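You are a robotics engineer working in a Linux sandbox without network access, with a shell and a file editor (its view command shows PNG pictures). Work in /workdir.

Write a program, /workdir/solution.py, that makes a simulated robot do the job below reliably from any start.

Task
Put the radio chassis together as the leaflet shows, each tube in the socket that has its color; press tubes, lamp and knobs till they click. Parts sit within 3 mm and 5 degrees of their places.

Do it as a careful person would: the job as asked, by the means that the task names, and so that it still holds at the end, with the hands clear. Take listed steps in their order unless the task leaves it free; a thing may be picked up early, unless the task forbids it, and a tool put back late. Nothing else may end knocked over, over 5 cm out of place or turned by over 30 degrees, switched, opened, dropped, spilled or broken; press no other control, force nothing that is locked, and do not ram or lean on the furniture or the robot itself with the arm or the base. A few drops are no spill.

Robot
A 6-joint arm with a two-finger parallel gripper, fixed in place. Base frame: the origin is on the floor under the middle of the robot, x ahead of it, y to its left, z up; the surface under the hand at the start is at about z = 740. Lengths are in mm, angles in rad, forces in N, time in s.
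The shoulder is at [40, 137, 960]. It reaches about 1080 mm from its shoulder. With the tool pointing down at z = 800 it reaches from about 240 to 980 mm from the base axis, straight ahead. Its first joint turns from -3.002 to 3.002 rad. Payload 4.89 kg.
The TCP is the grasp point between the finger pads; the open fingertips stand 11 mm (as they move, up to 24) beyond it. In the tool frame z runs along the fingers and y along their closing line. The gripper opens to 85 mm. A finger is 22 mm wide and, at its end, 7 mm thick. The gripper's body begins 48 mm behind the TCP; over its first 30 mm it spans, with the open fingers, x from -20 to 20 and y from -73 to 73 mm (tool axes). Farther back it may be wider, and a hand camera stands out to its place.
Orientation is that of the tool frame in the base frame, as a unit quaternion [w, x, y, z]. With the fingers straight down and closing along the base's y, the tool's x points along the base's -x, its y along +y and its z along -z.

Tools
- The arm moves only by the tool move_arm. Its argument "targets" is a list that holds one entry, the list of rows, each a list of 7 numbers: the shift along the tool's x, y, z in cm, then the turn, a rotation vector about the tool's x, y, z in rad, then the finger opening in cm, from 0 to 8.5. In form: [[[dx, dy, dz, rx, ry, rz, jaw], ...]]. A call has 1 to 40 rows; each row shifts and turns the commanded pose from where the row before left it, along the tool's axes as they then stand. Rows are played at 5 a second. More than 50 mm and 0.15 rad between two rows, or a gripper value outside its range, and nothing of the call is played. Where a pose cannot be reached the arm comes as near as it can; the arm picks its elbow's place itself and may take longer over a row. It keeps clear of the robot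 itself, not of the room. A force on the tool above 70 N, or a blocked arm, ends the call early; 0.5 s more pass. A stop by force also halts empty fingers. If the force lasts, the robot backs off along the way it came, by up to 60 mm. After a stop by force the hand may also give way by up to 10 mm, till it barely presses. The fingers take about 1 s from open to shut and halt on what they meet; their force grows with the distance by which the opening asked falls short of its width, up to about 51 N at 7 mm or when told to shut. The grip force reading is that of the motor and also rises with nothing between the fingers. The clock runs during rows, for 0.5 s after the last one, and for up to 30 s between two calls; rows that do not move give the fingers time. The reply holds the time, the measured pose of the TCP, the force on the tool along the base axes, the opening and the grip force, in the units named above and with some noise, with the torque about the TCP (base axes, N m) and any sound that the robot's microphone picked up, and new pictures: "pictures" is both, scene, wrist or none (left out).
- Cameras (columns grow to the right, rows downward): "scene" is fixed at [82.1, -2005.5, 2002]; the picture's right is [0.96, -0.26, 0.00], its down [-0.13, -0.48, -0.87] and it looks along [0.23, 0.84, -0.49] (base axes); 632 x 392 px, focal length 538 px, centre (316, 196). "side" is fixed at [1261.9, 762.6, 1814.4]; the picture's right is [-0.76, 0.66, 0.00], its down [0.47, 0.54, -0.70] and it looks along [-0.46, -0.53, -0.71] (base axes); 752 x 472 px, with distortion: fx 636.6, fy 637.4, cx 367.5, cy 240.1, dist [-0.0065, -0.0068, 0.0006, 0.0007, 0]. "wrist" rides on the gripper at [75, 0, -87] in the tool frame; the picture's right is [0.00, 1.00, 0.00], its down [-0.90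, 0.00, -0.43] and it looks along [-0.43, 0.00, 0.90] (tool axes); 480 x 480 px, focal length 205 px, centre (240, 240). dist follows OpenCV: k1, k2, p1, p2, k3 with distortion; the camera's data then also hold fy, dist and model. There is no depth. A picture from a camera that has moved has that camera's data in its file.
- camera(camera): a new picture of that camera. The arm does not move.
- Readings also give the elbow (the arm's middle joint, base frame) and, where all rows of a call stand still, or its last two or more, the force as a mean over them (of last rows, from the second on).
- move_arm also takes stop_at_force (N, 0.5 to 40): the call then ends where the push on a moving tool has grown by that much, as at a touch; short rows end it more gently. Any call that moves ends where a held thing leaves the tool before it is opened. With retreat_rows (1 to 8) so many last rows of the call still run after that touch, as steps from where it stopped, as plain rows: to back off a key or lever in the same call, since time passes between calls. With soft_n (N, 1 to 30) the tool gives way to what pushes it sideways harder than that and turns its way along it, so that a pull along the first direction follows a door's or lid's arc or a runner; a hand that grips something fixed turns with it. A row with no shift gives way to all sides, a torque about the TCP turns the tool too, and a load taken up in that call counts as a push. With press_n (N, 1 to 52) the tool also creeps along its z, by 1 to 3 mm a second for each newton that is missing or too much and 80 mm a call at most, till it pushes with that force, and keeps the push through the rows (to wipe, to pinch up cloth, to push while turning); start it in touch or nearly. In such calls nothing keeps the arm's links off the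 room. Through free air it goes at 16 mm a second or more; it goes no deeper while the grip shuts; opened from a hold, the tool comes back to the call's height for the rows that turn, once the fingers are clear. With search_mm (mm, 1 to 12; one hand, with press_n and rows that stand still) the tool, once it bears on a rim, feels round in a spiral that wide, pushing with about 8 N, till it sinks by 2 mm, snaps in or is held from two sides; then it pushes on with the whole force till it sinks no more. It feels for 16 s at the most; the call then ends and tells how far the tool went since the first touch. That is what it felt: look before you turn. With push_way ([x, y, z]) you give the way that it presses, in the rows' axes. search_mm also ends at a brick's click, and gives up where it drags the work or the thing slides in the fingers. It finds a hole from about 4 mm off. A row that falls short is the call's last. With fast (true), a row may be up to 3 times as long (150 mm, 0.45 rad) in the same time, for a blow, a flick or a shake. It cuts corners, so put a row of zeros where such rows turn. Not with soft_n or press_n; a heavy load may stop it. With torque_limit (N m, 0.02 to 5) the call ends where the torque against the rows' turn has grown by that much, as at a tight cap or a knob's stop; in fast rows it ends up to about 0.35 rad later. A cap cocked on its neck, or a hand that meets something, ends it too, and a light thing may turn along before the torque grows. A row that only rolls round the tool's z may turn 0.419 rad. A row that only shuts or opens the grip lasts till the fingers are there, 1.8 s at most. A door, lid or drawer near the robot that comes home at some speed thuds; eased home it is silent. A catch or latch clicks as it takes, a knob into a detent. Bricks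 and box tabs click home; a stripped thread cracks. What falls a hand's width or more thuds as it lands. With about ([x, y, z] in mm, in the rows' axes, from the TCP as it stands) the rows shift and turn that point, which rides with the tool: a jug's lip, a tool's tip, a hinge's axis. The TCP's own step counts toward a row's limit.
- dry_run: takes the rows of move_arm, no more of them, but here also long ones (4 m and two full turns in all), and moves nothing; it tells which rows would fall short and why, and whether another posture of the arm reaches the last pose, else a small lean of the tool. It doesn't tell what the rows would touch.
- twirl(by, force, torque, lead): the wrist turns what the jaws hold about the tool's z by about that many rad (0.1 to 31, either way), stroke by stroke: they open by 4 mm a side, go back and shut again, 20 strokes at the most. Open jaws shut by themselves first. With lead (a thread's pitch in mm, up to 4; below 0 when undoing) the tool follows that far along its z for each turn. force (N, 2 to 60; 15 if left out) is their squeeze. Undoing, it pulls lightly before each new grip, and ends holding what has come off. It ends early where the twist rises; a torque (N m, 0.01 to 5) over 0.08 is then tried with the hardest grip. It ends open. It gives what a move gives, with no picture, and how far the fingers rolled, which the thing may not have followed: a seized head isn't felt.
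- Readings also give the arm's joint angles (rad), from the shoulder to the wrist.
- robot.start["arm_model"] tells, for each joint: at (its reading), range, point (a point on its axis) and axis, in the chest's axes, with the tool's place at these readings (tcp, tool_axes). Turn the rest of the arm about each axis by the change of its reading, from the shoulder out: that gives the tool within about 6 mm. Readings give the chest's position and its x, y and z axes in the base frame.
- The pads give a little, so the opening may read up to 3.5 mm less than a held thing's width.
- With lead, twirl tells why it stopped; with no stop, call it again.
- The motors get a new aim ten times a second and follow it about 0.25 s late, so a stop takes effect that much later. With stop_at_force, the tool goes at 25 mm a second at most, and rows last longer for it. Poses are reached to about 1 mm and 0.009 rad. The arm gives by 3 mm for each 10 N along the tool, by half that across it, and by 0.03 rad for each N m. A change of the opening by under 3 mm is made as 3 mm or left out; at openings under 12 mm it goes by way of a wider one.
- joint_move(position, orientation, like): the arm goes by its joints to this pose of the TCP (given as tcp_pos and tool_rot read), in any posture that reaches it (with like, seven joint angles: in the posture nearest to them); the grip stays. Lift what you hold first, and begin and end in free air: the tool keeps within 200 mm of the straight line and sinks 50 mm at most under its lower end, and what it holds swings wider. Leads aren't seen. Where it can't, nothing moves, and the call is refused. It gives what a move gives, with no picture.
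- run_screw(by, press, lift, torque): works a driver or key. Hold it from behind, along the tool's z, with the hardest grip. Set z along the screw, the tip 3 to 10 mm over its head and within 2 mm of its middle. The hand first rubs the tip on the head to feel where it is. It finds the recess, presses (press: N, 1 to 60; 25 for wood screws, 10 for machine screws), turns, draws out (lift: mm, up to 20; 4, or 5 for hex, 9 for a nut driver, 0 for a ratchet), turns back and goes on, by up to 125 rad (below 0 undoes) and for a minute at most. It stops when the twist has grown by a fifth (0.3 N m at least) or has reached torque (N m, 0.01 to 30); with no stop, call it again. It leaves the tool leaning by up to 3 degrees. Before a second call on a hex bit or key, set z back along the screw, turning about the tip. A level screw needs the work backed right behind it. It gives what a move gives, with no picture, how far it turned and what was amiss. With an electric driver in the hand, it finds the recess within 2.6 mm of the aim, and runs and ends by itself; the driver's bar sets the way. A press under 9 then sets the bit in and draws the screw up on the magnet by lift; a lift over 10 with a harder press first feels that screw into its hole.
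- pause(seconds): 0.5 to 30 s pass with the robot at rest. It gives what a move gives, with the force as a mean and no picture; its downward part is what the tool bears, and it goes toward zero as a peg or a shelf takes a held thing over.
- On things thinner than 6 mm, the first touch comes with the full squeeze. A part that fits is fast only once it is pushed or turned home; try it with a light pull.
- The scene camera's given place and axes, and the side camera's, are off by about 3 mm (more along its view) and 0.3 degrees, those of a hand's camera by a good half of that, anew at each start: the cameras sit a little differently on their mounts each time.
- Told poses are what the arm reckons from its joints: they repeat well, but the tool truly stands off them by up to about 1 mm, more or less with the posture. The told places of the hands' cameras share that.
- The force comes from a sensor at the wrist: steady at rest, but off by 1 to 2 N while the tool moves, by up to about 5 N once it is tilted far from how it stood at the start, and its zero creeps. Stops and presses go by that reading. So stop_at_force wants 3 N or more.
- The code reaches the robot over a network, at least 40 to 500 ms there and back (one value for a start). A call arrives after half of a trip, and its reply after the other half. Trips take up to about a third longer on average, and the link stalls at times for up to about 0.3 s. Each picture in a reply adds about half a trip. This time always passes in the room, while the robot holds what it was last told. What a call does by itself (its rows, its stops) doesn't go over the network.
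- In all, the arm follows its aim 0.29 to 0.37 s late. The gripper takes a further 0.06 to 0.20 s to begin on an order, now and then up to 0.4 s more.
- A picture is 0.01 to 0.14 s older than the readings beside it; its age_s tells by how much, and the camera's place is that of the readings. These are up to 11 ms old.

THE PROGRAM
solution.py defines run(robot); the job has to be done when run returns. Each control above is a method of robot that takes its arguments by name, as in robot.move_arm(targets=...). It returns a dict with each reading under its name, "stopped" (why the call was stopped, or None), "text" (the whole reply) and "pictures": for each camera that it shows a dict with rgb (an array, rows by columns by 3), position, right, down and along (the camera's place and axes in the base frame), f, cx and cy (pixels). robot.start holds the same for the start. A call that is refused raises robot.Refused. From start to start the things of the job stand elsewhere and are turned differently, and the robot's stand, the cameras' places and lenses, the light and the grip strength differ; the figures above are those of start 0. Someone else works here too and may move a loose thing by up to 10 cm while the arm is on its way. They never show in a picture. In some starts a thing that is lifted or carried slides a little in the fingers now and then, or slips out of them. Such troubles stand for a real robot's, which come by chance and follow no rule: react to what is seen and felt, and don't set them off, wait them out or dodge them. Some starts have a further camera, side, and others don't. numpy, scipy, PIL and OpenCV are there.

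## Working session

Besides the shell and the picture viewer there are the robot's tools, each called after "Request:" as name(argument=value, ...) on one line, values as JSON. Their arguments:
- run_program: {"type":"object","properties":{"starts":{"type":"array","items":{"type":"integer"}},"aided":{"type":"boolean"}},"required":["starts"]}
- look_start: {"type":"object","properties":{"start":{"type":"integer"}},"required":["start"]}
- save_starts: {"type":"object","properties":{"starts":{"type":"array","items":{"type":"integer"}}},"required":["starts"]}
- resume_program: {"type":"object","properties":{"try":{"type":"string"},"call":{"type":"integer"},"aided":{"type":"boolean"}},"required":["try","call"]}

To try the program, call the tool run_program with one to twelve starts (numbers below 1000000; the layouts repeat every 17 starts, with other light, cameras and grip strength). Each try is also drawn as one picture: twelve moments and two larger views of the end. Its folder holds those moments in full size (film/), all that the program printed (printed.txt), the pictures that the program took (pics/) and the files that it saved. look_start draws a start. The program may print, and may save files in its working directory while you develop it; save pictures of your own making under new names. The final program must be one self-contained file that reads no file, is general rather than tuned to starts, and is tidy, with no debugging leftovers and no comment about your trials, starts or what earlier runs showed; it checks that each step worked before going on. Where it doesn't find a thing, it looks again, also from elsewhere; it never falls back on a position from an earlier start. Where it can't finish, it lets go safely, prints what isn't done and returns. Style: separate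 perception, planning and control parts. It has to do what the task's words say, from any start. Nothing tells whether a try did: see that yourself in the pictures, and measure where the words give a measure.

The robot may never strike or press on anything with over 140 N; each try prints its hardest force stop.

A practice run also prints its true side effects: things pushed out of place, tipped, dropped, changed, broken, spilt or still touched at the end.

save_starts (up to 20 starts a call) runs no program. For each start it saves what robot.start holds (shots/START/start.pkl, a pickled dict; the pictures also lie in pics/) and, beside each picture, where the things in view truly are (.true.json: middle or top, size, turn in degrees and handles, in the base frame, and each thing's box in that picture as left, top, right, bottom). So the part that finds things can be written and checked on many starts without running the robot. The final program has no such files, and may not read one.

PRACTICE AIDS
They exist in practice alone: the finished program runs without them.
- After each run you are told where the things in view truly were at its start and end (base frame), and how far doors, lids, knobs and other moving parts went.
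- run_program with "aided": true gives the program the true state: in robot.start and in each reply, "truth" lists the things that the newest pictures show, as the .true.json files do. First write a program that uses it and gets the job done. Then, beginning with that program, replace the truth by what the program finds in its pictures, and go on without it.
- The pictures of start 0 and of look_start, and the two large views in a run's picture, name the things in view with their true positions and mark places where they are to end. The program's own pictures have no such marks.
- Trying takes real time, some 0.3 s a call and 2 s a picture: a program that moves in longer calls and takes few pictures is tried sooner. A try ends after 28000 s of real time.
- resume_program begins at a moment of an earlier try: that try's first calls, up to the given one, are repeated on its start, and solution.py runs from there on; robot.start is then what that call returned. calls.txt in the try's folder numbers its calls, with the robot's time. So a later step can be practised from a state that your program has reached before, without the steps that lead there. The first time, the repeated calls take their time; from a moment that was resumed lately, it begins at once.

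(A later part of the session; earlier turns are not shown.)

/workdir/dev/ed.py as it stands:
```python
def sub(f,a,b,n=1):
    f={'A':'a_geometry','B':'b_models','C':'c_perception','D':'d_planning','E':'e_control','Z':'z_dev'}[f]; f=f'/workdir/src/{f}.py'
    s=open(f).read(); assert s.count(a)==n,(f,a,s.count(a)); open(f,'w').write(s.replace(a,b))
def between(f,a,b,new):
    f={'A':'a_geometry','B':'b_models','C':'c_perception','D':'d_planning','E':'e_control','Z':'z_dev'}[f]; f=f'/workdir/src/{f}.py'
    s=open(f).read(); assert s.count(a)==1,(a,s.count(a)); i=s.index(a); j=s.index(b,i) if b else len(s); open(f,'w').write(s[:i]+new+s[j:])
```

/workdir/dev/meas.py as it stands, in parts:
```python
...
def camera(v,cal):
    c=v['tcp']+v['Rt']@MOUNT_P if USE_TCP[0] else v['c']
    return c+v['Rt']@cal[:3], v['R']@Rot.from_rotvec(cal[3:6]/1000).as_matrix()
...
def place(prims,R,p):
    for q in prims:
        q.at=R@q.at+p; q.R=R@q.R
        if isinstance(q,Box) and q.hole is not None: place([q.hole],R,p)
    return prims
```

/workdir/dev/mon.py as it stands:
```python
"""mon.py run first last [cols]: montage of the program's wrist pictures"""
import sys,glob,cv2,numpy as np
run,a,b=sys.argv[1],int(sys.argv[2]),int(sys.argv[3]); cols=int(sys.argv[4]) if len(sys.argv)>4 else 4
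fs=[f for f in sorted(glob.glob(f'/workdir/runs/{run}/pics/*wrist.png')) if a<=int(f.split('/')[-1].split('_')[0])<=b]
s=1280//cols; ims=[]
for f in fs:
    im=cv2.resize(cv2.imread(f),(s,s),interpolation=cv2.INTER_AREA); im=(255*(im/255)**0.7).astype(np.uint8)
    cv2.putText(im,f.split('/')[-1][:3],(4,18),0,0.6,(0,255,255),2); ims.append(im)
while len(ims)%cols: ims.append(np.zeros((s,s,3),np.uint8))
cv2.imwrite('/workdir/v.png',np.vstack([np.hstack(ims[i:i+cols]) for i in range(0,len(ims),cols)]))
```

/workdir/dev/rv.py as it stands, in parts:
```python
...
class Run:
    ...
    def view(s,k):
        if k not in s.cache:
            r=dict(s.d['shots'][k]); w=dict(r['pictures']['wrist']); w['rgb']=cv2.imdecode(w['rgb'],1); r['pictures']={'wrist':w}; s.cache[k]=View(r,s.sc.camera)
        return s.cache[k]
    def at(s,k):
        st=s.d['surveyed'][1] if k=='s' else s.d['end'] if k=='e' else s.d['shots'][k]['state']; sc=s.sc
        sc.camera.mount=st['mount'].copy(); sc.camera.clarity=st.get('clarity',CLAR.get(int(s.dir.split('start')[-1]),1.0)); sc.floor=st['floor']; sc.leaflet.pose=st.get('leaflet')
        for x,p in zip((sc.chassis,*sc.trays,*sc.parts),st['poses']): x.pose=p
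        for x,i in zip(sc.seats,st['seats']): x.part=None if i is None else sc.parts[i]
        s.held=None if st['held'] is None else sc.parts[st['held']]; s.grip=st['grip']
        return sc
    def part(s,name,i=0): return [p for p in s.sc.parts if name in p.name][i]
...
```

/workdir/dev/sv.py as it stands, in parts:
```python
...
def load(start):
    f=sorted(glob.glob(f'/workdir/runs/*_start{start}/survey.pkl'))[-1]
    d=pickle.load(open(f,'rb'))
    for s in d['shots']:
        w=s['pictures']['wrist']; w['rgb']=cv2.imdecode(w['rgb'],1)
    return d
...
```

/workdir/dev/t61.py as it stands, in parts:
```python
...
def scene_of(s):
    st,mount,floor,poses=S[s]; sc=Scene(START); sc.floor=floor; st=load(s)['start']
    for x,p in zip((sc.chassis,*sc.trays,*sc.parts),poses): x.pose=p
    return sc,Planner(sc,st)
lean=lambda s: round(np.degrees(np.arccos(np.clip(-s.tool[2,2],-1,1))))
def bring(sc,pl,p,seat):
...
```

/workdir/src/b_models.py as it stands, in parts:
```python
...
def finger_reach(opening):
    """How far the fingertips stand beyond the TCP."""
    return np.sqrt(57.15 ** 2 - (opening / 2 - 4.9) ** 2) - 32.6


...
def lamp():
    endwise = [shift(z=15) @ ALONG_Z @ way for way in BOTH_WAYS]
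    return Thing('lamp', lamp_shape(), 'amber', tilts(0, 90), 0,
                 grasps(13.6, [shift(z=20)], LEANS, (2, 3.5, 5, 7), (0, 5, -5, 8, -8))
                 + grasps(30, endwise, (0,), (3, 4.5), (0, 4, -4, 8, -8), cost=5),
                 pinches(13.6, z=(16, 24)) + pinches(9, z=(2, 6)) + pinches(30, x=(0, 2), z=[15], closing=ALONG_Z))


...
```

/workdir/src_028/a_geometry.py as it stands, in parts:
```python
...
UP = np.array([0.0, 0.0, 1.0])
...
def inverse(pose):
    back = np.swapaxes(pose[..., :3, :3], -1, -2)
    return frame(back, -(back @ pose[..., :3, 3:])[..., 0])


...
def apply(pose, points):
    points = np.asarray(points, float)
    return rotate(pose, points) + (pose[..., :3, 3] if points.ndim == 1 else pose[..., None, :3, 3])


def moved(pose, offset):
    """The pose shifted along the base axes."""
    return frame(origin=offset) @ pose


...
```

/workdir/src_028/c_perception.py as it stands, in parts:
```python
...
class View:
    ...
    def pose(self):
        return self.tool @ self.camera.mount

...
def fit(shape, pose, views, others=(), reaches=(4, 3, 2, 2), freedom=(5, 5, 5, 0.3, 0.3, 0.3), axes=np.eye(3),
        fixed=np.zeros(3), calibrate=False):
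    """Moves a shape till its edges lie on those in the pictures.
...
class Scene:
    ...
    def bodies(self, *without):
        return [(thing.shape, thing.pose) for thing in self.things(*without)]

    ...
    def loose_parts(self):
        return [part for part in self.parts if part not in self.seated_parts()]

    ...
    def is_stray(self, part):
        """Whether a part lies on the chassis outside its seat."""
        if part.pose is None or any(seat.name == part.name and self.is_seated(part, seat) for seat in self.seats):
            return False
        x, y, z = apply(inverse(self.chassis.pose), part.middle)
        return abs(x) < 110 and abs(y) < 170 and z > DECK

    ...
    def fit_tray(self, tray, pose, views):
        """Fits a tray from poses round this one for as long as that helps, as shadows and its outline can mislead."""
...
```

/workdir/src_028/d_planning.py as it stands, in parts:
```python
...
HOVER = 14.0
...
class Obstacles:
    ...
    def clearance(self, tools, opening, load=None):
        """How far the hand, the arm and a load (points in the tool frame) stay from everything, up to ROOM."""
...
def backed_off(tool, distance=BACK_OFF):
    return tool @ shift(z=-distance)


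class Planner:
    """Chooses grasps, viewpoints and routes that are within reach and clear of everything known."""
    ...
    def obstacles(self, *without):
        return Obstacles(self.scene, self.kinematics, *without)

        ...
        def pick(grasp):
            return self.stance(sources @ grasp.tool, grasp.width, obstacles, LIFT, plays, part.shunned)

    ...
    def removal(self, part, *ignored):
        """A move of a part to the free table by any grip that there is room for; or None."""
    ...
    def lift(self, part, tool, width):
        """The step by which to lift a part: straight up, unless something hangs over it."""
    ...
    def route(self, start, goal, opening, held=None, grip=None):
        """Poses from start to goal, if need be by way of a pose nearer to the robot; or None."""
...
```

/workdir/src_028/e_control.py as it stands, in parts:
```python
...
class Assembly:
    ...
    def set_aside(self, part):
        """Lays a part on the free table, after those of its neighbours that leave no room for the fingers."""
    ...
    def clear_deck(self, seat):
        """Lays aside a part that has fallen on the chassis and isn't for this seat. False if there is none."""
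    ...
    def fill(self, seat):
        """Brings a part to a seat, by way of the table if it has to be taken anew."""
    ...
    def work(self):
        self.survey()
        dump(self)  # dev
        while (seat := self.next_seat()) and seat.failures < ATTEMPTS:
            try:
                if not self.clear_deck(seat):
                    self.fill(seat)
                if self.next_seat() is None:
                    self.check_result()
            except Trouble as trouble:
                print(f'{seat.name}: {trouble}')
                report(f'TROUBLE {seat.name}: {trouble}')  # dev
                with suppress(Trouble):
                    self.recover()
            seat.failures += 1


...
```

View /workdir/v.png

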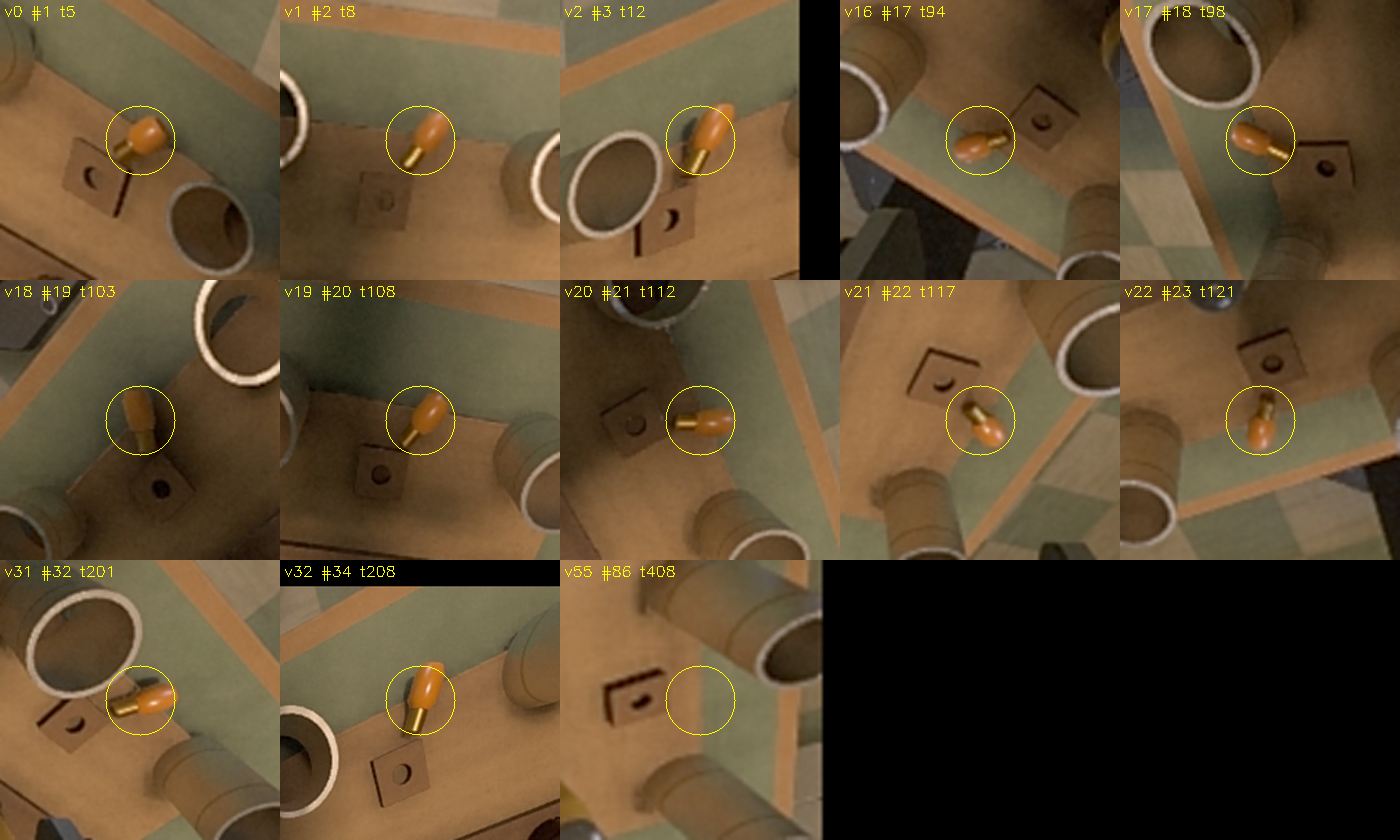

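```bash
cd /workdir && grep -E "#3[1-9] |#4[0-2] " runs/032_start4023/log.txt | cut -c1-220; sed -n 31,40p runs/032_start4023/calls.txt; cd dev; cat > t87.py <<'EOF'
from rv import *
r=Run('032_start4023'); sc=r.at(33); 
print([ (x.name,x.pose[:3,3].round(1)) for x in sc.trays]); sc=r.at('e'); print([ (x.name,x.pose[:3,3].round(1)) for x in sc.trays])
sc=r.at(32); pl=Planner(sc,r.start); v=r.view(32); tool=backed_off(v.tool,-45); print(tool.round(2))
cap=r.part('capacitor'); lamp=r.part('lamp')
print('lamp in tool frame',apply(inverse(tool),lamp.middle),'lamp in tray frame',apply(inverse(sc.trays[0].pose),lamp.middle), 'cap in tray', apply(inverse(sc.trays[0].pose),cap.middle))
print('clearance',pl.obstacles(cap).clearance(backed_off(tool,np.array([0,12,28,45])),37))
for k in (16,19,22,31,32):
    sc=r.at('s'); lamp=r.part('lamp'); m=fit(lamp.shape,lamp.pose,[r.view(k)],sc.bodies(lamp),(4,3,2,2),(3,3,.1,.01,.01,.2)); print(k,round(m.support,2),apply(m.pose,lamp.shape.middle).round(2))
for k in (55,):
    sc=r.at('e'); t=sc.trays[0]; m=sc.fit_tray(t,t.pose,[r.view(k)]); print(m.support,m.pose[:3,3]-t.pose[:3,3])
EOF
python t87.py; grep -l "on the floor" -r /workdir/runs/*/printed.txt 2>/dev/null; for f in /workdir/runs/0{19,20,23,27,32}_*/log.txt; do echo $f $(grep -c "thud, thud" $f); done
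```

```text
    #31 t196 [581.7 -19.6 884.4] e[ 1.7  0.1 -0.1] r0.007 F[ 0.73 -0.42 -0.01] w85.2 g0.1 pictures 
    #32 t201 [579.1 -20.7 884.4] e[ 0.6 -0.2 -0.1] r0.003 F[0.33 0.14 0.05] w85.2 g0.3 pictures 
    #33 t203 [579.1 -20.7 884.4] e[ 0.3 -0.1 -0.1] r0.002 F[0.31 0.19 0.05] w37.2 g0.1  
    #34 t208 [580.4 -20.3 852.5] e[ 0.3  0.4 -0.1] r0.006 F[ 0.17  0.24 -0.1 ] w37.2 g0.0 pictures 
    #35 t213 [580.5 -20.4 807.1] e[ 0.5  0.3 -0.6] r0.004 F[ 0.15 -0.04  0.2 ] w37.2 g0.0 stop_at_force 
    #36 t214 [580.6 -20.5 807.2] e[ 0.6  0.2 -0.5] r0.004 F[ 0.12 -0.1   0.39] w20.8 g48.0  
    #37 t216 [580.1 -20.3 841.9] e[ 0.1  0.4 -0.8] r0.004 F[ 0.5 -0.3 -1.1] w20.8 g47.8  heard: thud, thud
    #38 t222 [ 857.2 -158.7  865.6] e[ 0.  -0.5 -0.4] r0.004 F[-0.01 -0.11  0.01] w20.8 g48.1 pictures 
    #39 t223 [ 857.2 -158.7  865.7] e[-0.6 -0.2  0.1] r0.005 F[-0.07 -0.12  0.12] w20.8 g48.0  
    #40 t228 [ 857.7 -158.7  841.3] e[-0.1 -0.2 10.2] r0.005 F[ 0.4 -0.2  0.6] w20.8 g47.7 stop_at_force stopped in row 21: the force on the tool changed by as much as was asked; the commanded pose now lies on the row's 
    #41 t230 [ 857.7 -158.7  841.3] e[0. 0. 0.] r0.000 F[ 0.2  -0.14  0.29] w28.3 g0.1  
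    #42 t232 [ 857.7 -158.6  886.2] e[-0.1  0.  -0.1] r0.000 F[ 0.07  0.13 -0.41] w28.3 g0.1 pictures 
31 195.7 s move_arm
32 201.3 s move_arm
33 203.4 s move_arm
34 207.9 s move_arm
35 212.6 s move_arm
36 214.5 s move_arm
37 216.4 s move_arm
38 221.5 s move_arm
39 223.3 s move_arm
40 228.1 s move_arm
[('tube tray', array([605.8,  85.1, 740. ])), ('parts tray', array([ 609.8, -504.7,  739.2]))]
[('tube tray', array([605.8,  85.1, 740. ])), ('parts tray', array([ 609.8, -504.7,  739.2]))]
[[ -0.92   0.4    0.   580.43]
 [  0.4    0.92  -0.   -20.4 ]
 [ -0.    -0.    -1.   807.5 ]
 [  0.     0.     0.     1.  ]]
lamp in tool frame [114.6   83.31  54.19] lamp in tray frame [-96.96  16.62  12.97] cap in tray [ -25.7  -105.84   40.02]
clearance [12. 12. 12. 12.]
16 0.6 [508.96 101.57 753.  ]
19 0.64 [508.7  101.68 753.  ]
22 0.75 [509.14 101.47 753.  ]
31 0.51 [508.93 101.56 753.  ]
32 0.66 [508.83 101.8  753.  ]
0.651871659695281 [-0.14 -4.64  0.01]
/workdir/runs/019_start413/log.txt 0
/workdir/runs/019_start417/log.txt 0
/workdir/runs/019_start419/log.txt 0
/workdir/runs/019_start424/log.txt 0
/workdir/runs/020_start513/log.txt 0
/workdir/runs/020_start517/log.txt 0
/workdir/runs/020_start518/log.txt 0
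/workdir/runs/020_start522/log.txt 0
/workdir/runs/023_start11/log.txt 0
/workdir/runs/023_start2015/log.txt 0
/workdir/runs/023_start2019/log.txt 0
/workdir/runs/023_start518/log.txt 0
/workdir/runs/027_start11/log.txt 0
/workdir/runs/027_start3010/log.txt 0
/workdir/runs/027_start3013/log.txt 0
/workdir/runs/027_start3025/log.txt 1
/workdir/runs/032_start4013/log.txt 0
/workdir/runs/032_start4017/log.txt 0
/workdir/runs/032_start4020/log.txt 0
/workdir/runs/032_start4023/log.txt 1
```

```bash
cd /workdir && cat > solution.py <<'EOF'
import numpy as np


def run(robot):
    def note(label, reply):
        seen = robot.camera(camera='side')
        things = [t for t in seen.get('truth', []) if any(n in str(t.get('name')) for n in ('lamp', 'capacitor', 'gold', 'shield'))]
        print(label, reply['t'], reply['contact_force'], reply['gripper_width'], 'thud' in reply['text'],
              [(t['name'], t.get('middle'), t.get('turn', t.get('turned'))) for t in things])
    note('start', robot.start)
    note('wait', robot.pause(seconds=5))
    note('grip', robot.move_arm(targets=[[[0, 0, 0, 0, 0, 0, 0]] * 3]))
    note('wait', robot.pause(seconds=4))
    note('lift', robot.move_arm(targets=[[[0, 0, -0.58, 0, 0, 0, 0]] * 6]))
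    note('wait', robot.pause(seconds=4))
EOF
python - <<'EOF'
import json; d=json.load(open('/workdir/shots/4023/pics/000_side.true.json')); print(d[:2] if isinstance(d,list) else str(d)[:700])
EOF
```

```text
{'time_s': 0.0, 'things': [{'name': 'radio chassis', 'centre': [799.0, -212.0, 785.0], 'size': [300.0, 180.0, 91.0], 'yaw': -86.0, 'tilt': 0, 'foot_top_z': [740.0, 831.0], 'box': [374, 203, 456, 270]}, {'name': 'tube shield', 'centre': [517.0, 167.0, 775.0], 'size': [41.0, 39.0, 58.0], 'yaw': 89.0, 'tilt': 0, 'foot_top_z': [746.0, 804.0], 'box': [303, 185, 314, 202]}, {'name': 'coil can', 'centre': [629.0, -677.0, 754.0], 'size': [28.0, 28.0, 60.0], 'yaw': -139.0, 'tilt': 90, 'foot_top_z': [740.0, 768.0], 'box': [418, 327, 440, 346]}, {'name': 'tube shield', 'centre': [510.0, 21.0, 775.0], 'size': [41.0, 39.0, 58.0], 'yaw': 75.0, 'tilt': 0, 'foot_top_z': [746.0, 804.0], 'box': [313, 205, 325
```

Request:
resume_program(try="032_start4023", call=35, aided=true)

```text
start 4023: the program ran to its end; ended at 232 s after 11 calls; force stops 0; side effects: wr filter is still touched; picture: runs/033_start4023/film.png
truly, at the start (base frame, mm): radio chassis middle [799.0, -212.0, 785.0], turned -86.0 degrees; tube shield middle [517.0, 167.0, 775.0], turned 89.0 degrees; coil can middle [629.0, -677.0, 754.0], turned -139.0 degrees; tube shield middle [510.0, 21.0, 775.0], turned 75.0 degrees; coil can middle [682.0, -595.0, 776.0], turned -90.0 degrees; filter capacitor middle [580.0, -21.0, 779.0], turned -133.0 degrees; radio speaker middle [574.0, -316.0, 757.0], turned 4.0 degrees; dial plate middle [610.0, -505.0, 760.0], turned -90.0 degrees; gold radio tube middle [615.0, 85.0, 785.0], turned -90.0 degrees; red radio tube middle [749.0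, 57.0, 754.0], turned 67.0 degrees; green radio tube middle [745.0, 168.0, 753.0], turned -136.0 degrees; white radio tube middle [685.0, 85.0, 789.0], turned -90.0 degrees; black radio tube middle [615.0, 163.0, 791.0], turned -90.0 degrees; dial lamp middle [509.0, 102.0, 753.0], turned -32.0 degrees; small radio knob middle [500.0, -608.0, 754.0], turned -43.0 degrees; large tuning knob middle [521.0, -435.0, 755.0], turned -99.0 degrees
truly, at the end (base frame, mm): radio chassis middle [799.0, -212.0, 785.0], turned -86.0 degrees; tube shield middle [517.0, 167.0, 775.0], turned 89.0 degrees; coil can middle [629.0, -677.0, 754.0], turned -139.0 degrees; tube shield middle [510.0, 21.0, 775.0], turned 75.0 degrees; coil can middle [682.0, -595.0, 776.0], turned -90.0 degrees; filter capacitor middle [580.0, -20.0, 814.0], turned -132.0 degrees; radio speaker middle [574.0, -316.0, 757.0], turned 4.0 degrees; dial plate middle [610.0, -505.0, 760.0], turned -90.0 degrees; gold radio tube middle [615.0, 85.0, 785.0], turned -90.0 degrees; red radio tube middle [749.0, 57.0, 754.0], turned 67.0 degrees; green radio tube middle [745.0, 168.0, 753.0], turned -136.0 degrees; white radio tube middle [685.0, 85.0, 789.0], turned -90.0 degrees; black radio tube middle [615.0, 163.0, 791.0], turned -90.0 degrees; dial lamp middle [457.0, 67.0, 747.0], turned -149.0 degrees; small radio knob middle [500.0, -608.0, 754.0], turned -43.0 degrees; large tuning knob middle [521.0, -435.0, 755.0], turned -99.0 degrees
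start 212.6 [0.1, -0.1, 0.3] 37.2 False [('tube shield', None, None), ('tube shield', None, None), ('filter capacitor', None, None), ('gold radio tube', None, None), ('dial lamp', None, None)]
wait 218.3 [0.2, -0.1, 0.3] 37.2 False [('tube shield', None, None), ('tube shield', None, None), ('filter capacitor', None, None), ('gold radio tube', None, None), ('dial lamp', None, None)]
grip 220.5 [-0.1, -0.2, 0.5] 20.8 False [('tube shield', None, None), ('tube shield', None, None), ('filter capacitor', None, None), ('gold radio tube', None, None), ('dial lamp', None, None)]
wait 225.2 [0.0, -0.4, 0.4] 20.8 False [('tube shield', None, None), ('tube shield', None, None), ('filter capacitor', None, None), ('gold radio tube', None, None), ('dial lamp', None, None)]
lift 227.2 [0.2, 0.1, -1.1] 20.8 False [('tube shield', None, None), ('tube shield', None, None), ('filter capacitor', None, None), ('gold radio tube', None, None), ('dial lamp', None, None)]
wait 231.9 [0.2, 0.0, -1.1] 20.8 False [('tube shield', None, None), ('tube shield', None, None), ('filter capacitor', None, None), ('gold radio tube', None, None), ('dial lamp', None, None)]
```

```bash
cd /workdir && sed -i "s/t.get('middle'), t.get('turn', t.get('turned'))/t['centre'], t['yaw'], t['tilt']/; s/('lamp', 'capacitor', 'gold', 'shield')/('lamp', 'capacitor', 'gold')/" solution.py; cd dev; python - <<'EOF'
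import glob
print([f.split('/')[-1][:3] for f in sorted(glob.glob('/workdir/runs/029_start4023/pics/*wrist.png'))][-60:])
EOF
cd ..; python dev/mon.py 029_start4023 270 335 6
```

```text
['272', '281', '282', '283', '286', '290', '295', '296', '297', '300', '304', '309', '310', '311', '314', '318', '321', '322', '323', '325', '330', '331', '340', '341', '342', '344', '345', '350', '351', '354', '355', '356', '358', '362', '367', '368', '369', '371', '375', '376', '380', '381', '383', '385', '389', '398', '399', '400', '402', '407', '417', '426', '427', '429', '433', '435', '444', '445', '446', '447']
```

Request:
resume_program(try="032_start4023", call=35, aided=true)

```text
start 4023: the program ran to its end; ended at 232 s after 11 calls; force stops 0; side effects: wr filter is still touched; picture: runs/034_start4023/film.png
truly, at the start (base frame, mm): radio chassis middle [799.0, -212.0, 785.0], turned -86.0 degrees; tube shield middle [517.0, 167.0, 775.0], turned 89.0 degrees; coil can middle [629.0, -677.0, 754.0], turned -139.0 degrees; tube shield middle [510.0, 21.0, 775.0], turned 75.0 degrees; coil can middle [682.0, -595.0, 776.0], turned -90.0 degrees; filter capacitor middle [580.0, -21.0, 779.0], turned -133.0 degrees; radio speaker middle [574.0, -316.0, 757.0], turned 4.0 degrees; dial plate middle [610.0, -505.0, 760.0], turned -90.0 degrees; gold radio tube middle [615.0, 85.0, 785.0], turned -90.0 degrees; red radio tube middle [749.0, 57.0, 754.0], turned 67.0 degrees; green radio tube middle [745.0, 168.0, 753.0], turned -136.0 degrees; white radio tube middle [685.0, 85.0, 789.0], turned -90.0 degrees; black radio tube middle [615.0, 163.0, 791.0], turned -90.0 degrees; dial lamp middle [509.0, 102.0, 753.0], turned -32.0 degrees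; small radio knob middle [500.0, -608.0, 754.0], turned -43.0 degrees; large tuning knob middle [521.0, -435.0, 755.0], turned -99.0 degrees
truly, at the end (base frame, mm): radio chassis middle [799.0, -212.0, 785.0], turned -86.0 degrees; tube shield middle [517.0, 167.0, 775.0], turned 89.0 degrees; coil can middle [629.0, -677.0, 754.0], turned -139.0 degrees; tube shield middle [510.0, 21.0, 775.0], turned 75.0 degrees; coil can middle [682.0, -595.0, 776.0], turned -90.0 degrees; filter capacitor middle [580.0, -20.0, 814.0], turned -133.0 degrees; radio speaker middle [574.0, -316.0, 757.0], turned 4.0 degrees; dial plate middle [610.0, -505.0, 760.0], turned -90.0 degrees; gold radio tube middle [615.0, 85.0, 785.0], turned -90.0 degrees; red radio tube middle [749.0, 57.0, 754.0], turned 67.0 degrees; green radio tube middle [745.0, 168.0, 753.0], turned -136.0 degrees; white radio tube middle [685.0, 85.0, 789.0], turned -90.0 degrees; black radio tube middle [615.0, 163.0, 791.0], turned -90.0 degrees; dial lamp middle [457.0, 67.0, 747.0], turned -149.0 degrees; small radio knob middle [500.0, -608.0, 754.0], turned -43.0 degrees; large tuning knob middle [521.0, -435.0, 755.0], turned -99.0 degrees
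start 212.6 [0.1, -0.1, 0.3] 37.2 False [('filter capacitor', [580.0, -21.0, 779.0], -133.0, 0), ('gold radio tube', [615.0, 85.0, 785.0], -90.0, 0), ('dial lamp', [509.0, 102.0, 753.0], -32.0, 90)]
wait 218.3 [0.2, -0.1, 0.4] 37.2 False [('filter capacitor', [580.0, -21.0, 779.0], -133.0, 0), ('gold radio tube', [615.0, 85.0, 785.0], -90.0, 0), ('dial lamp', [509.0, 102.0, 753.0], -32.0, 90)]
grip 220.3 [0.2, -0.2, 0.5] 20.8 False [('filter capacitor', [580.0, -20.0, 779.0], -133.0, 1), ('gold radio tube', [615.0, 85.0, 785.0], -90.0, 0), ('dial lamp', [466.0, 72.0, 747.0], -149.0, 90)]
wait 225.0 [0.1, -0.1, 0.2] 20.8 False [('filter capacitor', [580.0, -20.0, 779.0], -133.0, 1), ('gold radio tube', [615.0, 85.0, 785.0], -90.0, 0), ('dial lamp', [457.0, 67.0, 747.0], -149.0, 90)]
lift 227.0 [0.1, -0.2, -1.1] 20.8 False [('filter capacitor', [580.0, -20.0, 814.0], -133.0, 1), ('gold radio tube', [615.0, 85.0, 785.0], -90.0, 0), ('dial lamp', [457.0, 67.0, 747.0], -149.0, 90)]
wait 231.7 [0.1, -0.1, -1.0] 20.8 False [('filter capacitor', [580.0, -20.0, 814.0], -133.0, 0), ('gold radio tube', [615.0, 85.0, 785.0], -90.0, 0), ('dial lamp', [457.0, 67.0, 747.0], -149.0, 90)]
```

View /workdir/v.png

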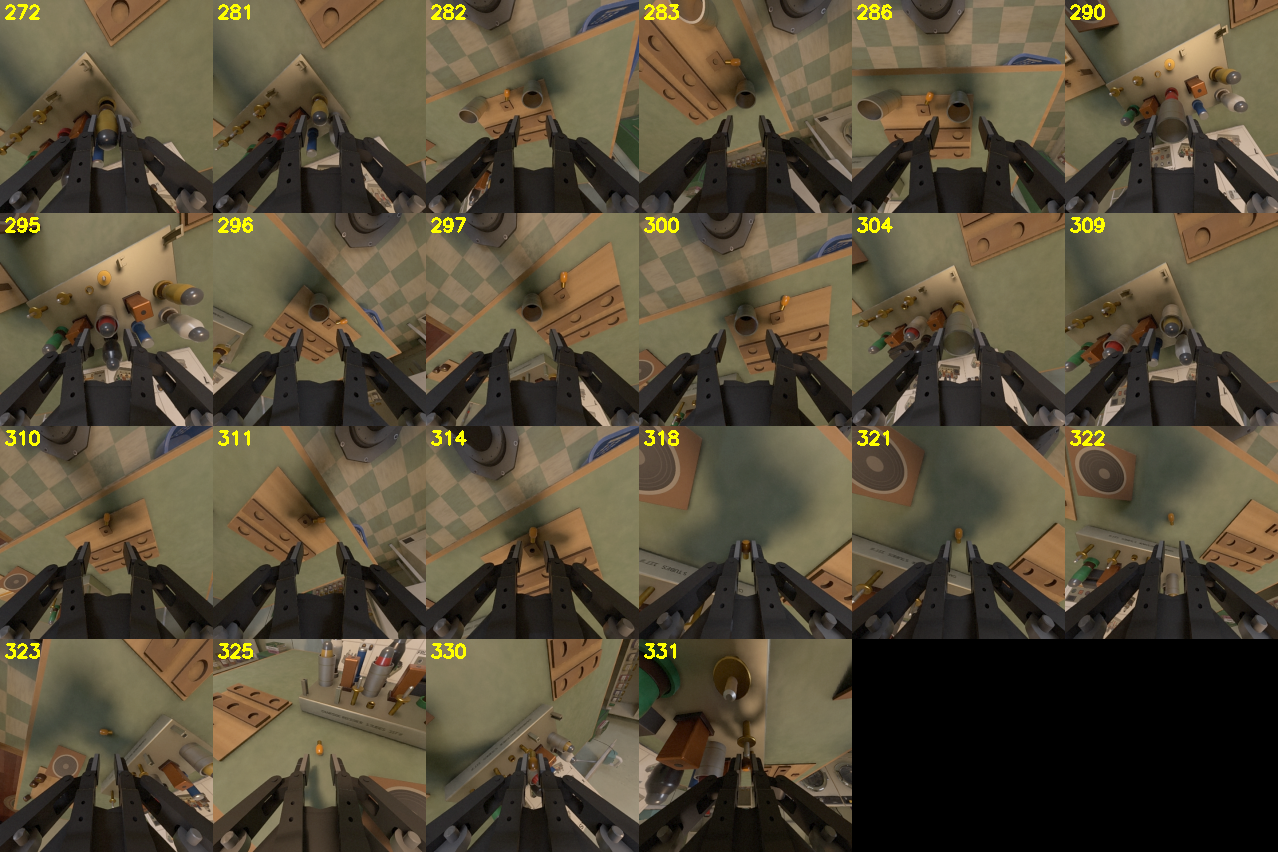

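```bash
cd /workdir/dev && cat > t88.py <<'EOF'
"""round parts that lie on or against a tray"""
from t61 import *
for s in sorted(S,key=lambda s:s%17):
    sc,pl=scene_of(s); line=[]
    for p in sc.parts:
        if p.pose is None or p.symmetry or abs(p.pose[2,2])>0.7: continue
        low=apply(p.pose,p.shape.cloud)[:,2].min()-sc.floor
        for t in sc.trays:
            q=apply(inverse(t.pose),p.middle); half=t.shape.cloud[:,:2].max(0); inside=(half-np.abs(q[:2]))
            if inside.min()>-25: line.append(f"{p.name} x{q[0]:.0f} y{q[1]:.0f} in{inside.min():.0f} low{low:.1f} tilt{np.degrees(np.arccos(p.pose[2,2])):.0f}")
    print('L%d'%(s%17),' | '.join(line))
EOF
python t88.py; cd ..; cat > solution.py <<'EOF'
import numpy as np


def run(robot):
    def note(label, reply):
        seen = robot.camera(camera='side')
        things = [t for t in seen.get('truth', []) if any(n in str(t.get('name')) for n in ('lamp', 'capacitor'))]
        print(label, reply['t'], reply['contact_force'], reply['gripper_width'], reply['gripper_force'], 'thud' in reply['text'],
              [(t['name'], t['centre'], t['yaw'], t['tilt']) for t in things])
    for jaw in (2.6, 2.3, 2.0, 0):
        note(f'jaw {jaw}', robot.move_arm(targets=[[[0, 0, 0, 0, 0, 0, jaw]] * 2]))
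    note('lift', robot.move_arm(targets=[[[0, 0, -0.58, 0, 0, 0, 0]] * 6]))
    note('wait', robot.pause(seconds=2))
EOF
```

```text
L0 red tube x-32 y15 in69 low4.5 tilt89 | lamp x-60 y-36 in41 low4.6 tilt90
L1 lamp x-105 y-122 in-12 low-0.0 tilt90
L2 lamp x-78 y-105 in5 low6.2 tilt89
L3 
L4 lamp x-97 y4 in4 low5.9 tilt91
L5 lamp x65 y127 in-17 low0.5 tilt88
L6 
L7 gold tube x-32 y13 in69 low4.8 tilt88 | lamp x-41 y-117 in-7 low5.4 tilt90
L8 green tube x-54 y-46 in47 low5.5 tilt91 | lamp x-107 y-5 in-6 low0.8 tilt106
L9 lamp x-87 y-19 in14 low5.0 tilt89
L10 lamp x-58 y-26 in43 low5.5 tilt89
L11 lamp x-97 y12 in4 low4.7 tilt92
L12 lamp x-44 y-112 in-2 low5.8 tilt88
L13 lamp x-116 y-111 in-15 low0.1 tilt87
L14 
L15 black tube x-35 y-26 in66 low4.8 tilt94 | lamp x-75 y47 in26 low5.1 tilt91
L16 gold tube x-37 y28 in64 low5.4 tilt88 | lamp x-51 y-128 in-18 low-1.7 tilt72
```

Request:
resume_program(try="032_start4023", call=35, aided=true)

```text
start 4023: the program ran to its end; ended at 223 s after 12 calls; force stops 0; side effects: wr lamp on the floor; wr filter is still touched; picture: runs/035_start4023/film.png
truly, at the start (base frame, mm): radio chassis middle [799.0, -212.0, 785.0], turned -86.0 degrees; tube shield middle [517.0, 167.0, 775.0], turned 89.0 degrees; coil can middle [629.0, -677.0, 754.0], turned -139.0 degrees; tube shield middle [510.0, 21.0, 775.0], turned 75.0 degrees; coil can middle [682.0, -595.0, 776.0], turned -90.0 degrees; filter capacitor middle [580.0, -21.0, 779.0], turned -133.0 degrees; radio speaker middle [574.0, -316.0, 757.0], turned 4.0 degrees; dial plate middle [610.0, -505.0, 760.0], turned -90.0 degrees; gold radio tube middle [615.0, 85.0, 785.0], turned -90.0 degrees; red radio tube middle [749.0, 57.0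, 754.0], turned 67.0 degrees; green radio tube middle [745.0, 168.0, 753.0], turned -136.0 degrees; white radio tube middle [685.0, 85.0, 789.0], turned -90.0 degrees; black radio tube middle [615.0, 163.0, 791.0], turned -90.0 degrees; dial lamp middle [509.0, 102.0, 753.0], turned -32.0 degrees; small radio knob middle [500.0, -608.0, 754.0], turned -43.0 degrees; large tuning knob middle [521.0, -435.0, 755.0], turned -99.0 degrees
truly, at the end (base frame, mm): radio chassis middle [799.0, -212.0, 785.0], turned -86.0 degrees; tube shield middle [517.0, 167.0, 775.0], turned 89.0 degrees; coil can middle [629.0, -677.0, 754.0], turned -139.0 degrees; tube shield middle [510.0, 21.0, 775.0], turned 75.0 degrees; coil can middle [682.0, -595.0, 776.0], turned -90.0 degrees; filter capacitor middle [580.0, -20.0, 814.0], turned -133.0 degrees; radio speaker middle [574.0, -316.0, 757.0], turned 4.0 degrees; dial plate middle [610.0, -505.0, 760.0], turned -90.0 degrees; gold radio tube middle [615.0, 85.0, 785.0], turned -90.0 degrees; red radio tube middle [749.0, 57.0, 754.0], turned 67.0 degrees; green radio tube middle [745.0, 168.0, 753.0], turned -136.0 degrees; white radio tube middle [685.0, 85.0, 789.0], turned -90.0 degrees; black radio tube middle [615.0, 163.0, 791.0], turned -90.0 degrees; small radio knob middle [500.0, -608.0, 754.0], turned -43.0 degrees; large tuning knob middle [521.0, -435.0, 755.0], turned -99.0 degrees; small radio knob middle [509.0, -480.0, 755.0], turned -174.0 degrees
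jaw 2.6 214.1 [0.0, -0.1, 0.5] 26.4 0.0 False [('filter capacitor', [580.0, -21.0, 779.0], -133.0, 0), ('dial lamp', [509.0, 102.0, 753.0], -32.0, 90)]
jaw 2.3 215.3 [0.0, 0.0, 0.3] 23.2 0.1 False [('filter capacitor', [580.0, -21.0, 779.0], -133.0, 0), ('dial lamp', [509.0, 102.0, 753.0], -32.0, 90)]
jaw 2.0 216.5 [0.0, 0.0, 0.1] 20.8 1.7 False [('filter capacitor', [580.0, -20.0, 779.0], -133.0, 1), ('dial lamp', [491.0, 85.0, 747.0], 172.0, 81)]
jaw 0 218.1 [-0.1, -0.2, 0.2] 20.8 41.2 True [('filter capacitor', [580.0, -20.0, 779.0], -133.0, 1), ('dial lamp', [86.0, 341.0, 15.0], 60.0, 152)]
lift 220.0 [0.1, -0.2, -1.1] 20.8 41.2 False [('filter capacitor', [580.0, -20.0, 814.0], -133.0, 1), ('dial lamp', [43.0, 382.0, 7.0], 47.0, 90)]
wait 222.7 [0.4, -0.1, -1.1] 20.8 42.0 False [('filter capacitor', [580.0, -20.0, 814.0], -133.0, 1), ('dial lamp', [43.0, 382.0, 7.0], 47.0, 90)]
```

```bash
cd /workdir && sed -n 358,470p src/c_perception.py; sed -n '/^def tube_tray/,/^def tube_shape/p' src/b_models.py | head -40; grep -n "tray" src/b_models.py; sed -n '/def set_aside/,/def fill/p' src/e_control.py
```

```text
class Scene:
    """Where the chassis, the trays and the parts are, as far as the pictures have shown."""

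    def __init__(self, start):
        self.camera = Camera(start)
        self.floor = TABLE_HEIGHT
        self.chassis = Thing('chassis', chassis_shape(), 'blue', tilts(0))
        self.trays = [Thing('tube tray', tube_tray_shape(), 'dark wood', tilts(0)),
                      Thing('parts tray', parts_tray_shape(), 'wood', tilts(0))]
        self.leaflet = Thing('leaflet', leaflet_shape(), 'white', tilts(0))
        self.parts = kit()
        self.steps = leaflet_steps()
        self.seats = sum(self.steps, [])

    def things(self, *without):
        return [thing for thing in (self.chassis, *self.trays, *self.parts)
                if thing.pose is not None and thing not in without]

    def bodies(self, *without):
        return [(thing.shape, thing.pose) for thing in self.things(*without)]

    def seated_parts(self):
        return [seat.part for seat in self.seats if seat.part]

    def loose_parts(self):
        return [part for part in self.parts if part not in self.seated_parts()]

    def open_seats(self):
        """The empty seats of the first unfinished step."""
        steps = ([seat for seat in seats if seat.part is None] for seats in self.steps)
        steps = ([seat for seat in seats if not skip(seat)] for seats in steps)  # dev
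        return next(filter(None, steps), [])

    def free_seat_of(self, part):
        for seat in self.seats:
            if seat.part is part:
                seat.part = None

    def is_stray(self, part):
        """Whether a part lies on the chassis outside its seat."""
        if part.pose is None or any(seat.name == part.name and self.is_seated(part, seat) for seat in self.seats):
            return False
        x, y, z = apply(inverse(self.chassis.pose), part.middle)
        return abs(x) < 110 and abs(y) < 170 and z > DECK

    def seat_pose(self, seat):
        return self.chassis.pose @ shift(*seat.place)

    def leaflet_gap(self, points):
        """How far points stay from the leaflet. Till it is found, all behind the chassis is taken to be it."""
        if self.chassis.pose is None:
            return np.full(points.shape[:-1], np.inf)
        pose, reach = self.leaflet.pose, 235
        if pose is None:
            pose, reach = self.chassis.pose @ shift(110), np.inf
        x, y, z = np.moveaxis(apply(inverse(pose), points), -1, 0)
        return np.maximum(np.cos(LEAFLET_SLOPE) * z - np.sin(LEAFLET_SLOPE) * x - 2, np.abs(y) - reach)

    def before_leaflet(self, places):
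        return self.leaflet_gap(places) > -3

    def beside_chassis(self, places):
        local = apply(inverse(self.chassis.pose), places)
        return self.before_leaflet(places) & np.any(np.abs(local[..., :2]) > (95, 155), -1)

    def near_trays(self, places):
        near = [anywhere(places) if tray.pose is None else length(places - tray.pose[:3, 3]) < 260
                for tray in self.trays]
        return self.beside_chassis(places) & np.any(near, 0)

    def room_for(self, fixture, places):
        """Which places are far enough from the other fixtures."""
        others = self.things(fixture, *self.parts)
        return np.all([anywhere(places)] + [length(places - other.pose[:3, 3]) > 190 for other in others], 0)

    def volume(self, wanted, views, middle, reach, height=110):
        """The colours of the wanted things in a box on the table, as far as no known part explains them."""
        corner, middle = np.array([*np.broadcast_to(reach, 2), 0]), np.array([*middle[:2], self.floor])
        materials = sorted({name for thing in wanted for name in thing.shape.colours})
        known = [apply(part.pose, part.shape.cloud) for part in self.things(self.chassis, *self.trays, *wanted)]
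        if self.chassis.pose is not None and self.chassis not in wanted:
            known += [apply(self.chassis.pose @ solid.at, solid.faces(4)[0]) for solid in self.chassis.shape.solids[1:]]
        return ColourVolume(views, middle - corner, middle + corner + height * Z, materials, known)

    @staticmethod
    def nearest_views(views, point, count):
        views = [view for view in views if view.sees(point[None], [])[0]]
        return sorted(views, key=lambda view: length(view.pose[:3, 3] - point))[:count]

    def overlaps(self, thing, pose):
        """Whether a thing in this pose would lie in the table, the leaflet, the chassis or another part."""
        points = apply(pose, thing.shape.points[::3] - 2 * thing.shape.normals[::3])
        inside = (self.leaflet_gap(points) < -5) & (self.leaflet.pose is not None)
        for other in self.things(thing, *self.trays):
            if length(other.middle - points[0]) < other.shape.radius + 2 * thing.shape.radius:
                inside |= other.shape.blocks(apply(inverse(other.pose), points), 0 * points + 0.01)
                if other.name == thing.name and length(other.middle - apply(pose, thing.shape.middle)) < 15:
                    return True
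        return points[:, 2].min() < self.floor - 3 or inside.mean() > 0.15

    def floats(self, thing, pose):
        """Whether a thing in this pose would hang in the air, touching nothing and higher than a tray could hold it."""
        points = apply(pose, thing.shape.cloud)
        others = cKDTree(np.vstack([apply(other.pose, other.shape.cloud) for other in self.things(thing)]))
        on_tray = any(tray.pose is None or length(points - tray.middle).min() < 160 for tray in self.trays)
        return points[:, 2].min() > self.floor + 4 + on_tray * DIAL_BLOCK and others.query(points)[0].min() > 5

    def rate(self, thing, match, views):
        """The worth of a match by its edges and colours; 0 if it isn't to be believed."""
        if match.count < 25 or match.support < MIN_SUPPORT:
            return 0.0
        colour = colour_agreement(thing.shape, match.pose, views, self.bodies(thing))
        needed = -0.5 if thing.colour == 'rim' else 0.1
def tube_tray_shape():
    solids = [Box((-100.5, -110, 0), (100.5, 110, 6), 'wood'), Box((-80, -14, 6), (-52, 14, 12.8), 'dark wood')]
    solids += [Box((x - 22, -100, 6), (x + 22, 100, 14), 'dark wood') for x in (9, 79)]
    return Shape(solids + [Cone((13, 14.1), 14.4, 'dark wood', at=shift(x, y), rims=(False, True))
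                           for x, y in product((9, 79), (-78, 0, 78))], 2.5)


def parts_tray_shape():
    return Shape([Box((-105, -115, 0), (105, 115, 6), 'wood')] + slots(62.5, 58, 6, 28, 'dark wood'), 2.5)


def leaflet_shape():
    """The lower part of the board that the leaflet is printed on."""
    return Shape([Box((3, -210.7, 0), (125, 210.7, 1.5), 'white', at=about(Y, -LEAFLET_SLOPE))], 8)


def tube_shape(colour, height, radius, belly, neck):
54:def tube_tray_shape():
61:def parts_tray_shape():
    def set_aside(self, part):
        """Lays a part on the free table, after those of its neighbours that leave no room for the fingers."""
        for _ in range(4):
            views = self.inspect(part)
            taken, transfer = self.planner.clearing(part) or (part, None)
            if transfer is None:
                raise Trouble('there is no way to take it')
            plan_note(taken, transfer)  # dev
            self.scene.free_seat_of(taken)
            self.take(taken, transfer, views)
            self.put_down(self.line_up(transfer))
            if taken is part:
                return

    def clear_deck(self, seat):
        """Lays aside a part that has fallen on the chassis and isn't for this seat. False if there is none."""
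        for part in self.scene.loose_parts():
            if part.name != seat.name and part.failures < 3 and self.scene.is_stray(part):
                part.failures += 1
                self.set_aside(part)
                return True
        return False

    def fill(self, seat):
```

```bash
cd /workdir/dev && python - <<'EOF'
from ed import *
sub('C',"""    def seat_pose(self, seat):
""",'''    def may_roll_off(self, part):
        """Whether a round part lies on a tray, so near the rim by the table's edge that a nudge could send it over."""
        if part.pose is None or part.symmetry or abs(part.pose[2, 2]) > 0.5:
            return False
        raised = apply(part.pose, part.shape.cloud)[:, 2].min() > self.floor + 3
        places = [apply(inverse(tray.pose), part.middle) for tray in self.things(self.chassis, *self.parts)]
        return raised and any(-115 < x < -76 and abs(y) < 120 for x, y, _ in places)

    def seat_pose(self, seat):
''')
between('E',"    def clear_deck(self, seat):","    def fill(self, seat):",'''    def tidy_up(self, seat):
        """Lays aside a part for another seat that has fallen on the chassis or may roll off. False if there is none."""
        scene = self.scene
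        for part in scene.loose_parts():
            if part.name == seat.name or part.failures >= 3:
                continue
            if scene.is_stray(part) or (scene.may_roll_off(part) and self.planner.removal(part)):
                part.failures += 1
                self.set_aside(part)
                return True
        return False

''')
sub('E',"self.clear_deck(seat)","self.tidy_up(seat)")
EOF
cat > t89.py <<'EOF'
"""whole-job plans with early parking"""
from t61 import *
todo=[s for s in sorted(S) if any(map(scene_of(s)[0].may_roll_off,scene_of(s)[0].parts))]
for s in todo[int(sys.argv[1])::2]:
  for park in (0,1):
    sc,pl=scene_of(s); t0=time.time(); line=[]
    for p in sc.parts:
        if park and sc.may_roll_off(p):
            t=pl.removal(p)
            if t is None: line.append('no removal'); continue
            grip=inverse(p.pose)@t.pick.tool; up=moved(t.pick.tool,pl.lift(p,t.pick.tool,t.width))
            ok=pl.route(up,moved(t.place.tool,HOVER*UP),t.width,p,grip) is not None
            line.append(f'PARK {p.name} {lean(t.pick)}>{lean(t.place)}/{t.cost:.1f} w{t.width} open{t.pick.opening:.0f} tip{apply(grip,(0,0,finger_reach(t.width))).round(1)} {ok} at {t.target[:3,3].round()} {time.time()-t0:.0f}s'); p.pose=t.place.tool@inverse(grip)
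    for seats in sc.steps:
        for seat in sorted(seats,key=lambda x:-x.place[0]):
            ps=[p for p in sc.loose_parts() if p.name==seat.name and p.pose is not None]
            if not ps: line.append(seat.name+' missing'); continue
            p=min(ps,key=lambda p:-p.pose[2,2]); out=bring(sc,pl,p,seat)
            if len(out)>1 or 'NO' in out[0] or float(out[0].split('/')[1])>3.5 or seat.name=='lamp': line.append(f"{seat.name}: {' '.join(out)}")
            if seat.part is None: seat.part=p; p.pose=sc.seat_pose(seat)
    print(s,'L%d'%(s%17),' | '.join(line),flush=True)
EOF
(python t89.py 0 > o0.txt & python t89.py 1 > o1.txt; wait); cat o0.txt o1.txt
```

```text
104 L2 green tube missing | red tube: 32>60/3.7 0>0/0.0 | lamp: 59>30/2.3
104 L2 PARK lamp 1>0/0.9 w30 open46 tip[ 0.5 -0.  15. ] True at [ 574. -171.  746.] 7s | green tube missing | red tube: 32>60/3.7 0>0/0.0 | lamp: 15>15/6.2 60>30/2.7
111 L9 green tube: 0>1/5.2 59>30/1.7 | red tube: 31>60/3.6 | lamp: 1>0/7.2 60>30/2.9
111 L9 PARK lamp 1>0/2.7 w9 open15 tip[ 2.5 -0.2 -5. ] True at [746. -59. 747.] 10s | green tube: 0>1/5.2 59>30/1.7 | red tube: 31>60/3.6 | lamp: 30>60/5.0
106 L4 white tube: 15>75/3.4 0>0/0.0 | green tube: 14>75/3.4 0>0/0.0 | lamp: 48>45/3.3
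106 L4 PARK lamp 15>0/1.3 w13.6 open30 tip[ 2.4 -0.7 24. ] True at [ 671. -122.  747.] 13s | white tube: 15>75/3.4 0>0/0.0 | green tube: 14>75/3.4 0>0/0.0 | lamp: 30>30/6.0 60>30/2.7
113 L11 coil can: 2>0/6.1 60>30/2.2 | red tube: 29>60/3.2 0>0/0.0 | lamp: 2>0/6.2 60>30/2.6 | speaker: 47>36/5.6 44>0/1.6
113 L11 PARK lamp 20>15/2.1 w13.6 open30 tip[ 0.6 -0.2 31.4] True at [ 629. -179.  747.] 9s | coil can: 2>0/6.1 60>30/2.2 | red tube: 29>60/3.2 0>0/0.0 | lamp: 30>30/6.0 60>30/2.6 | speaker: 47>36/5.6 44>0/1.6
```

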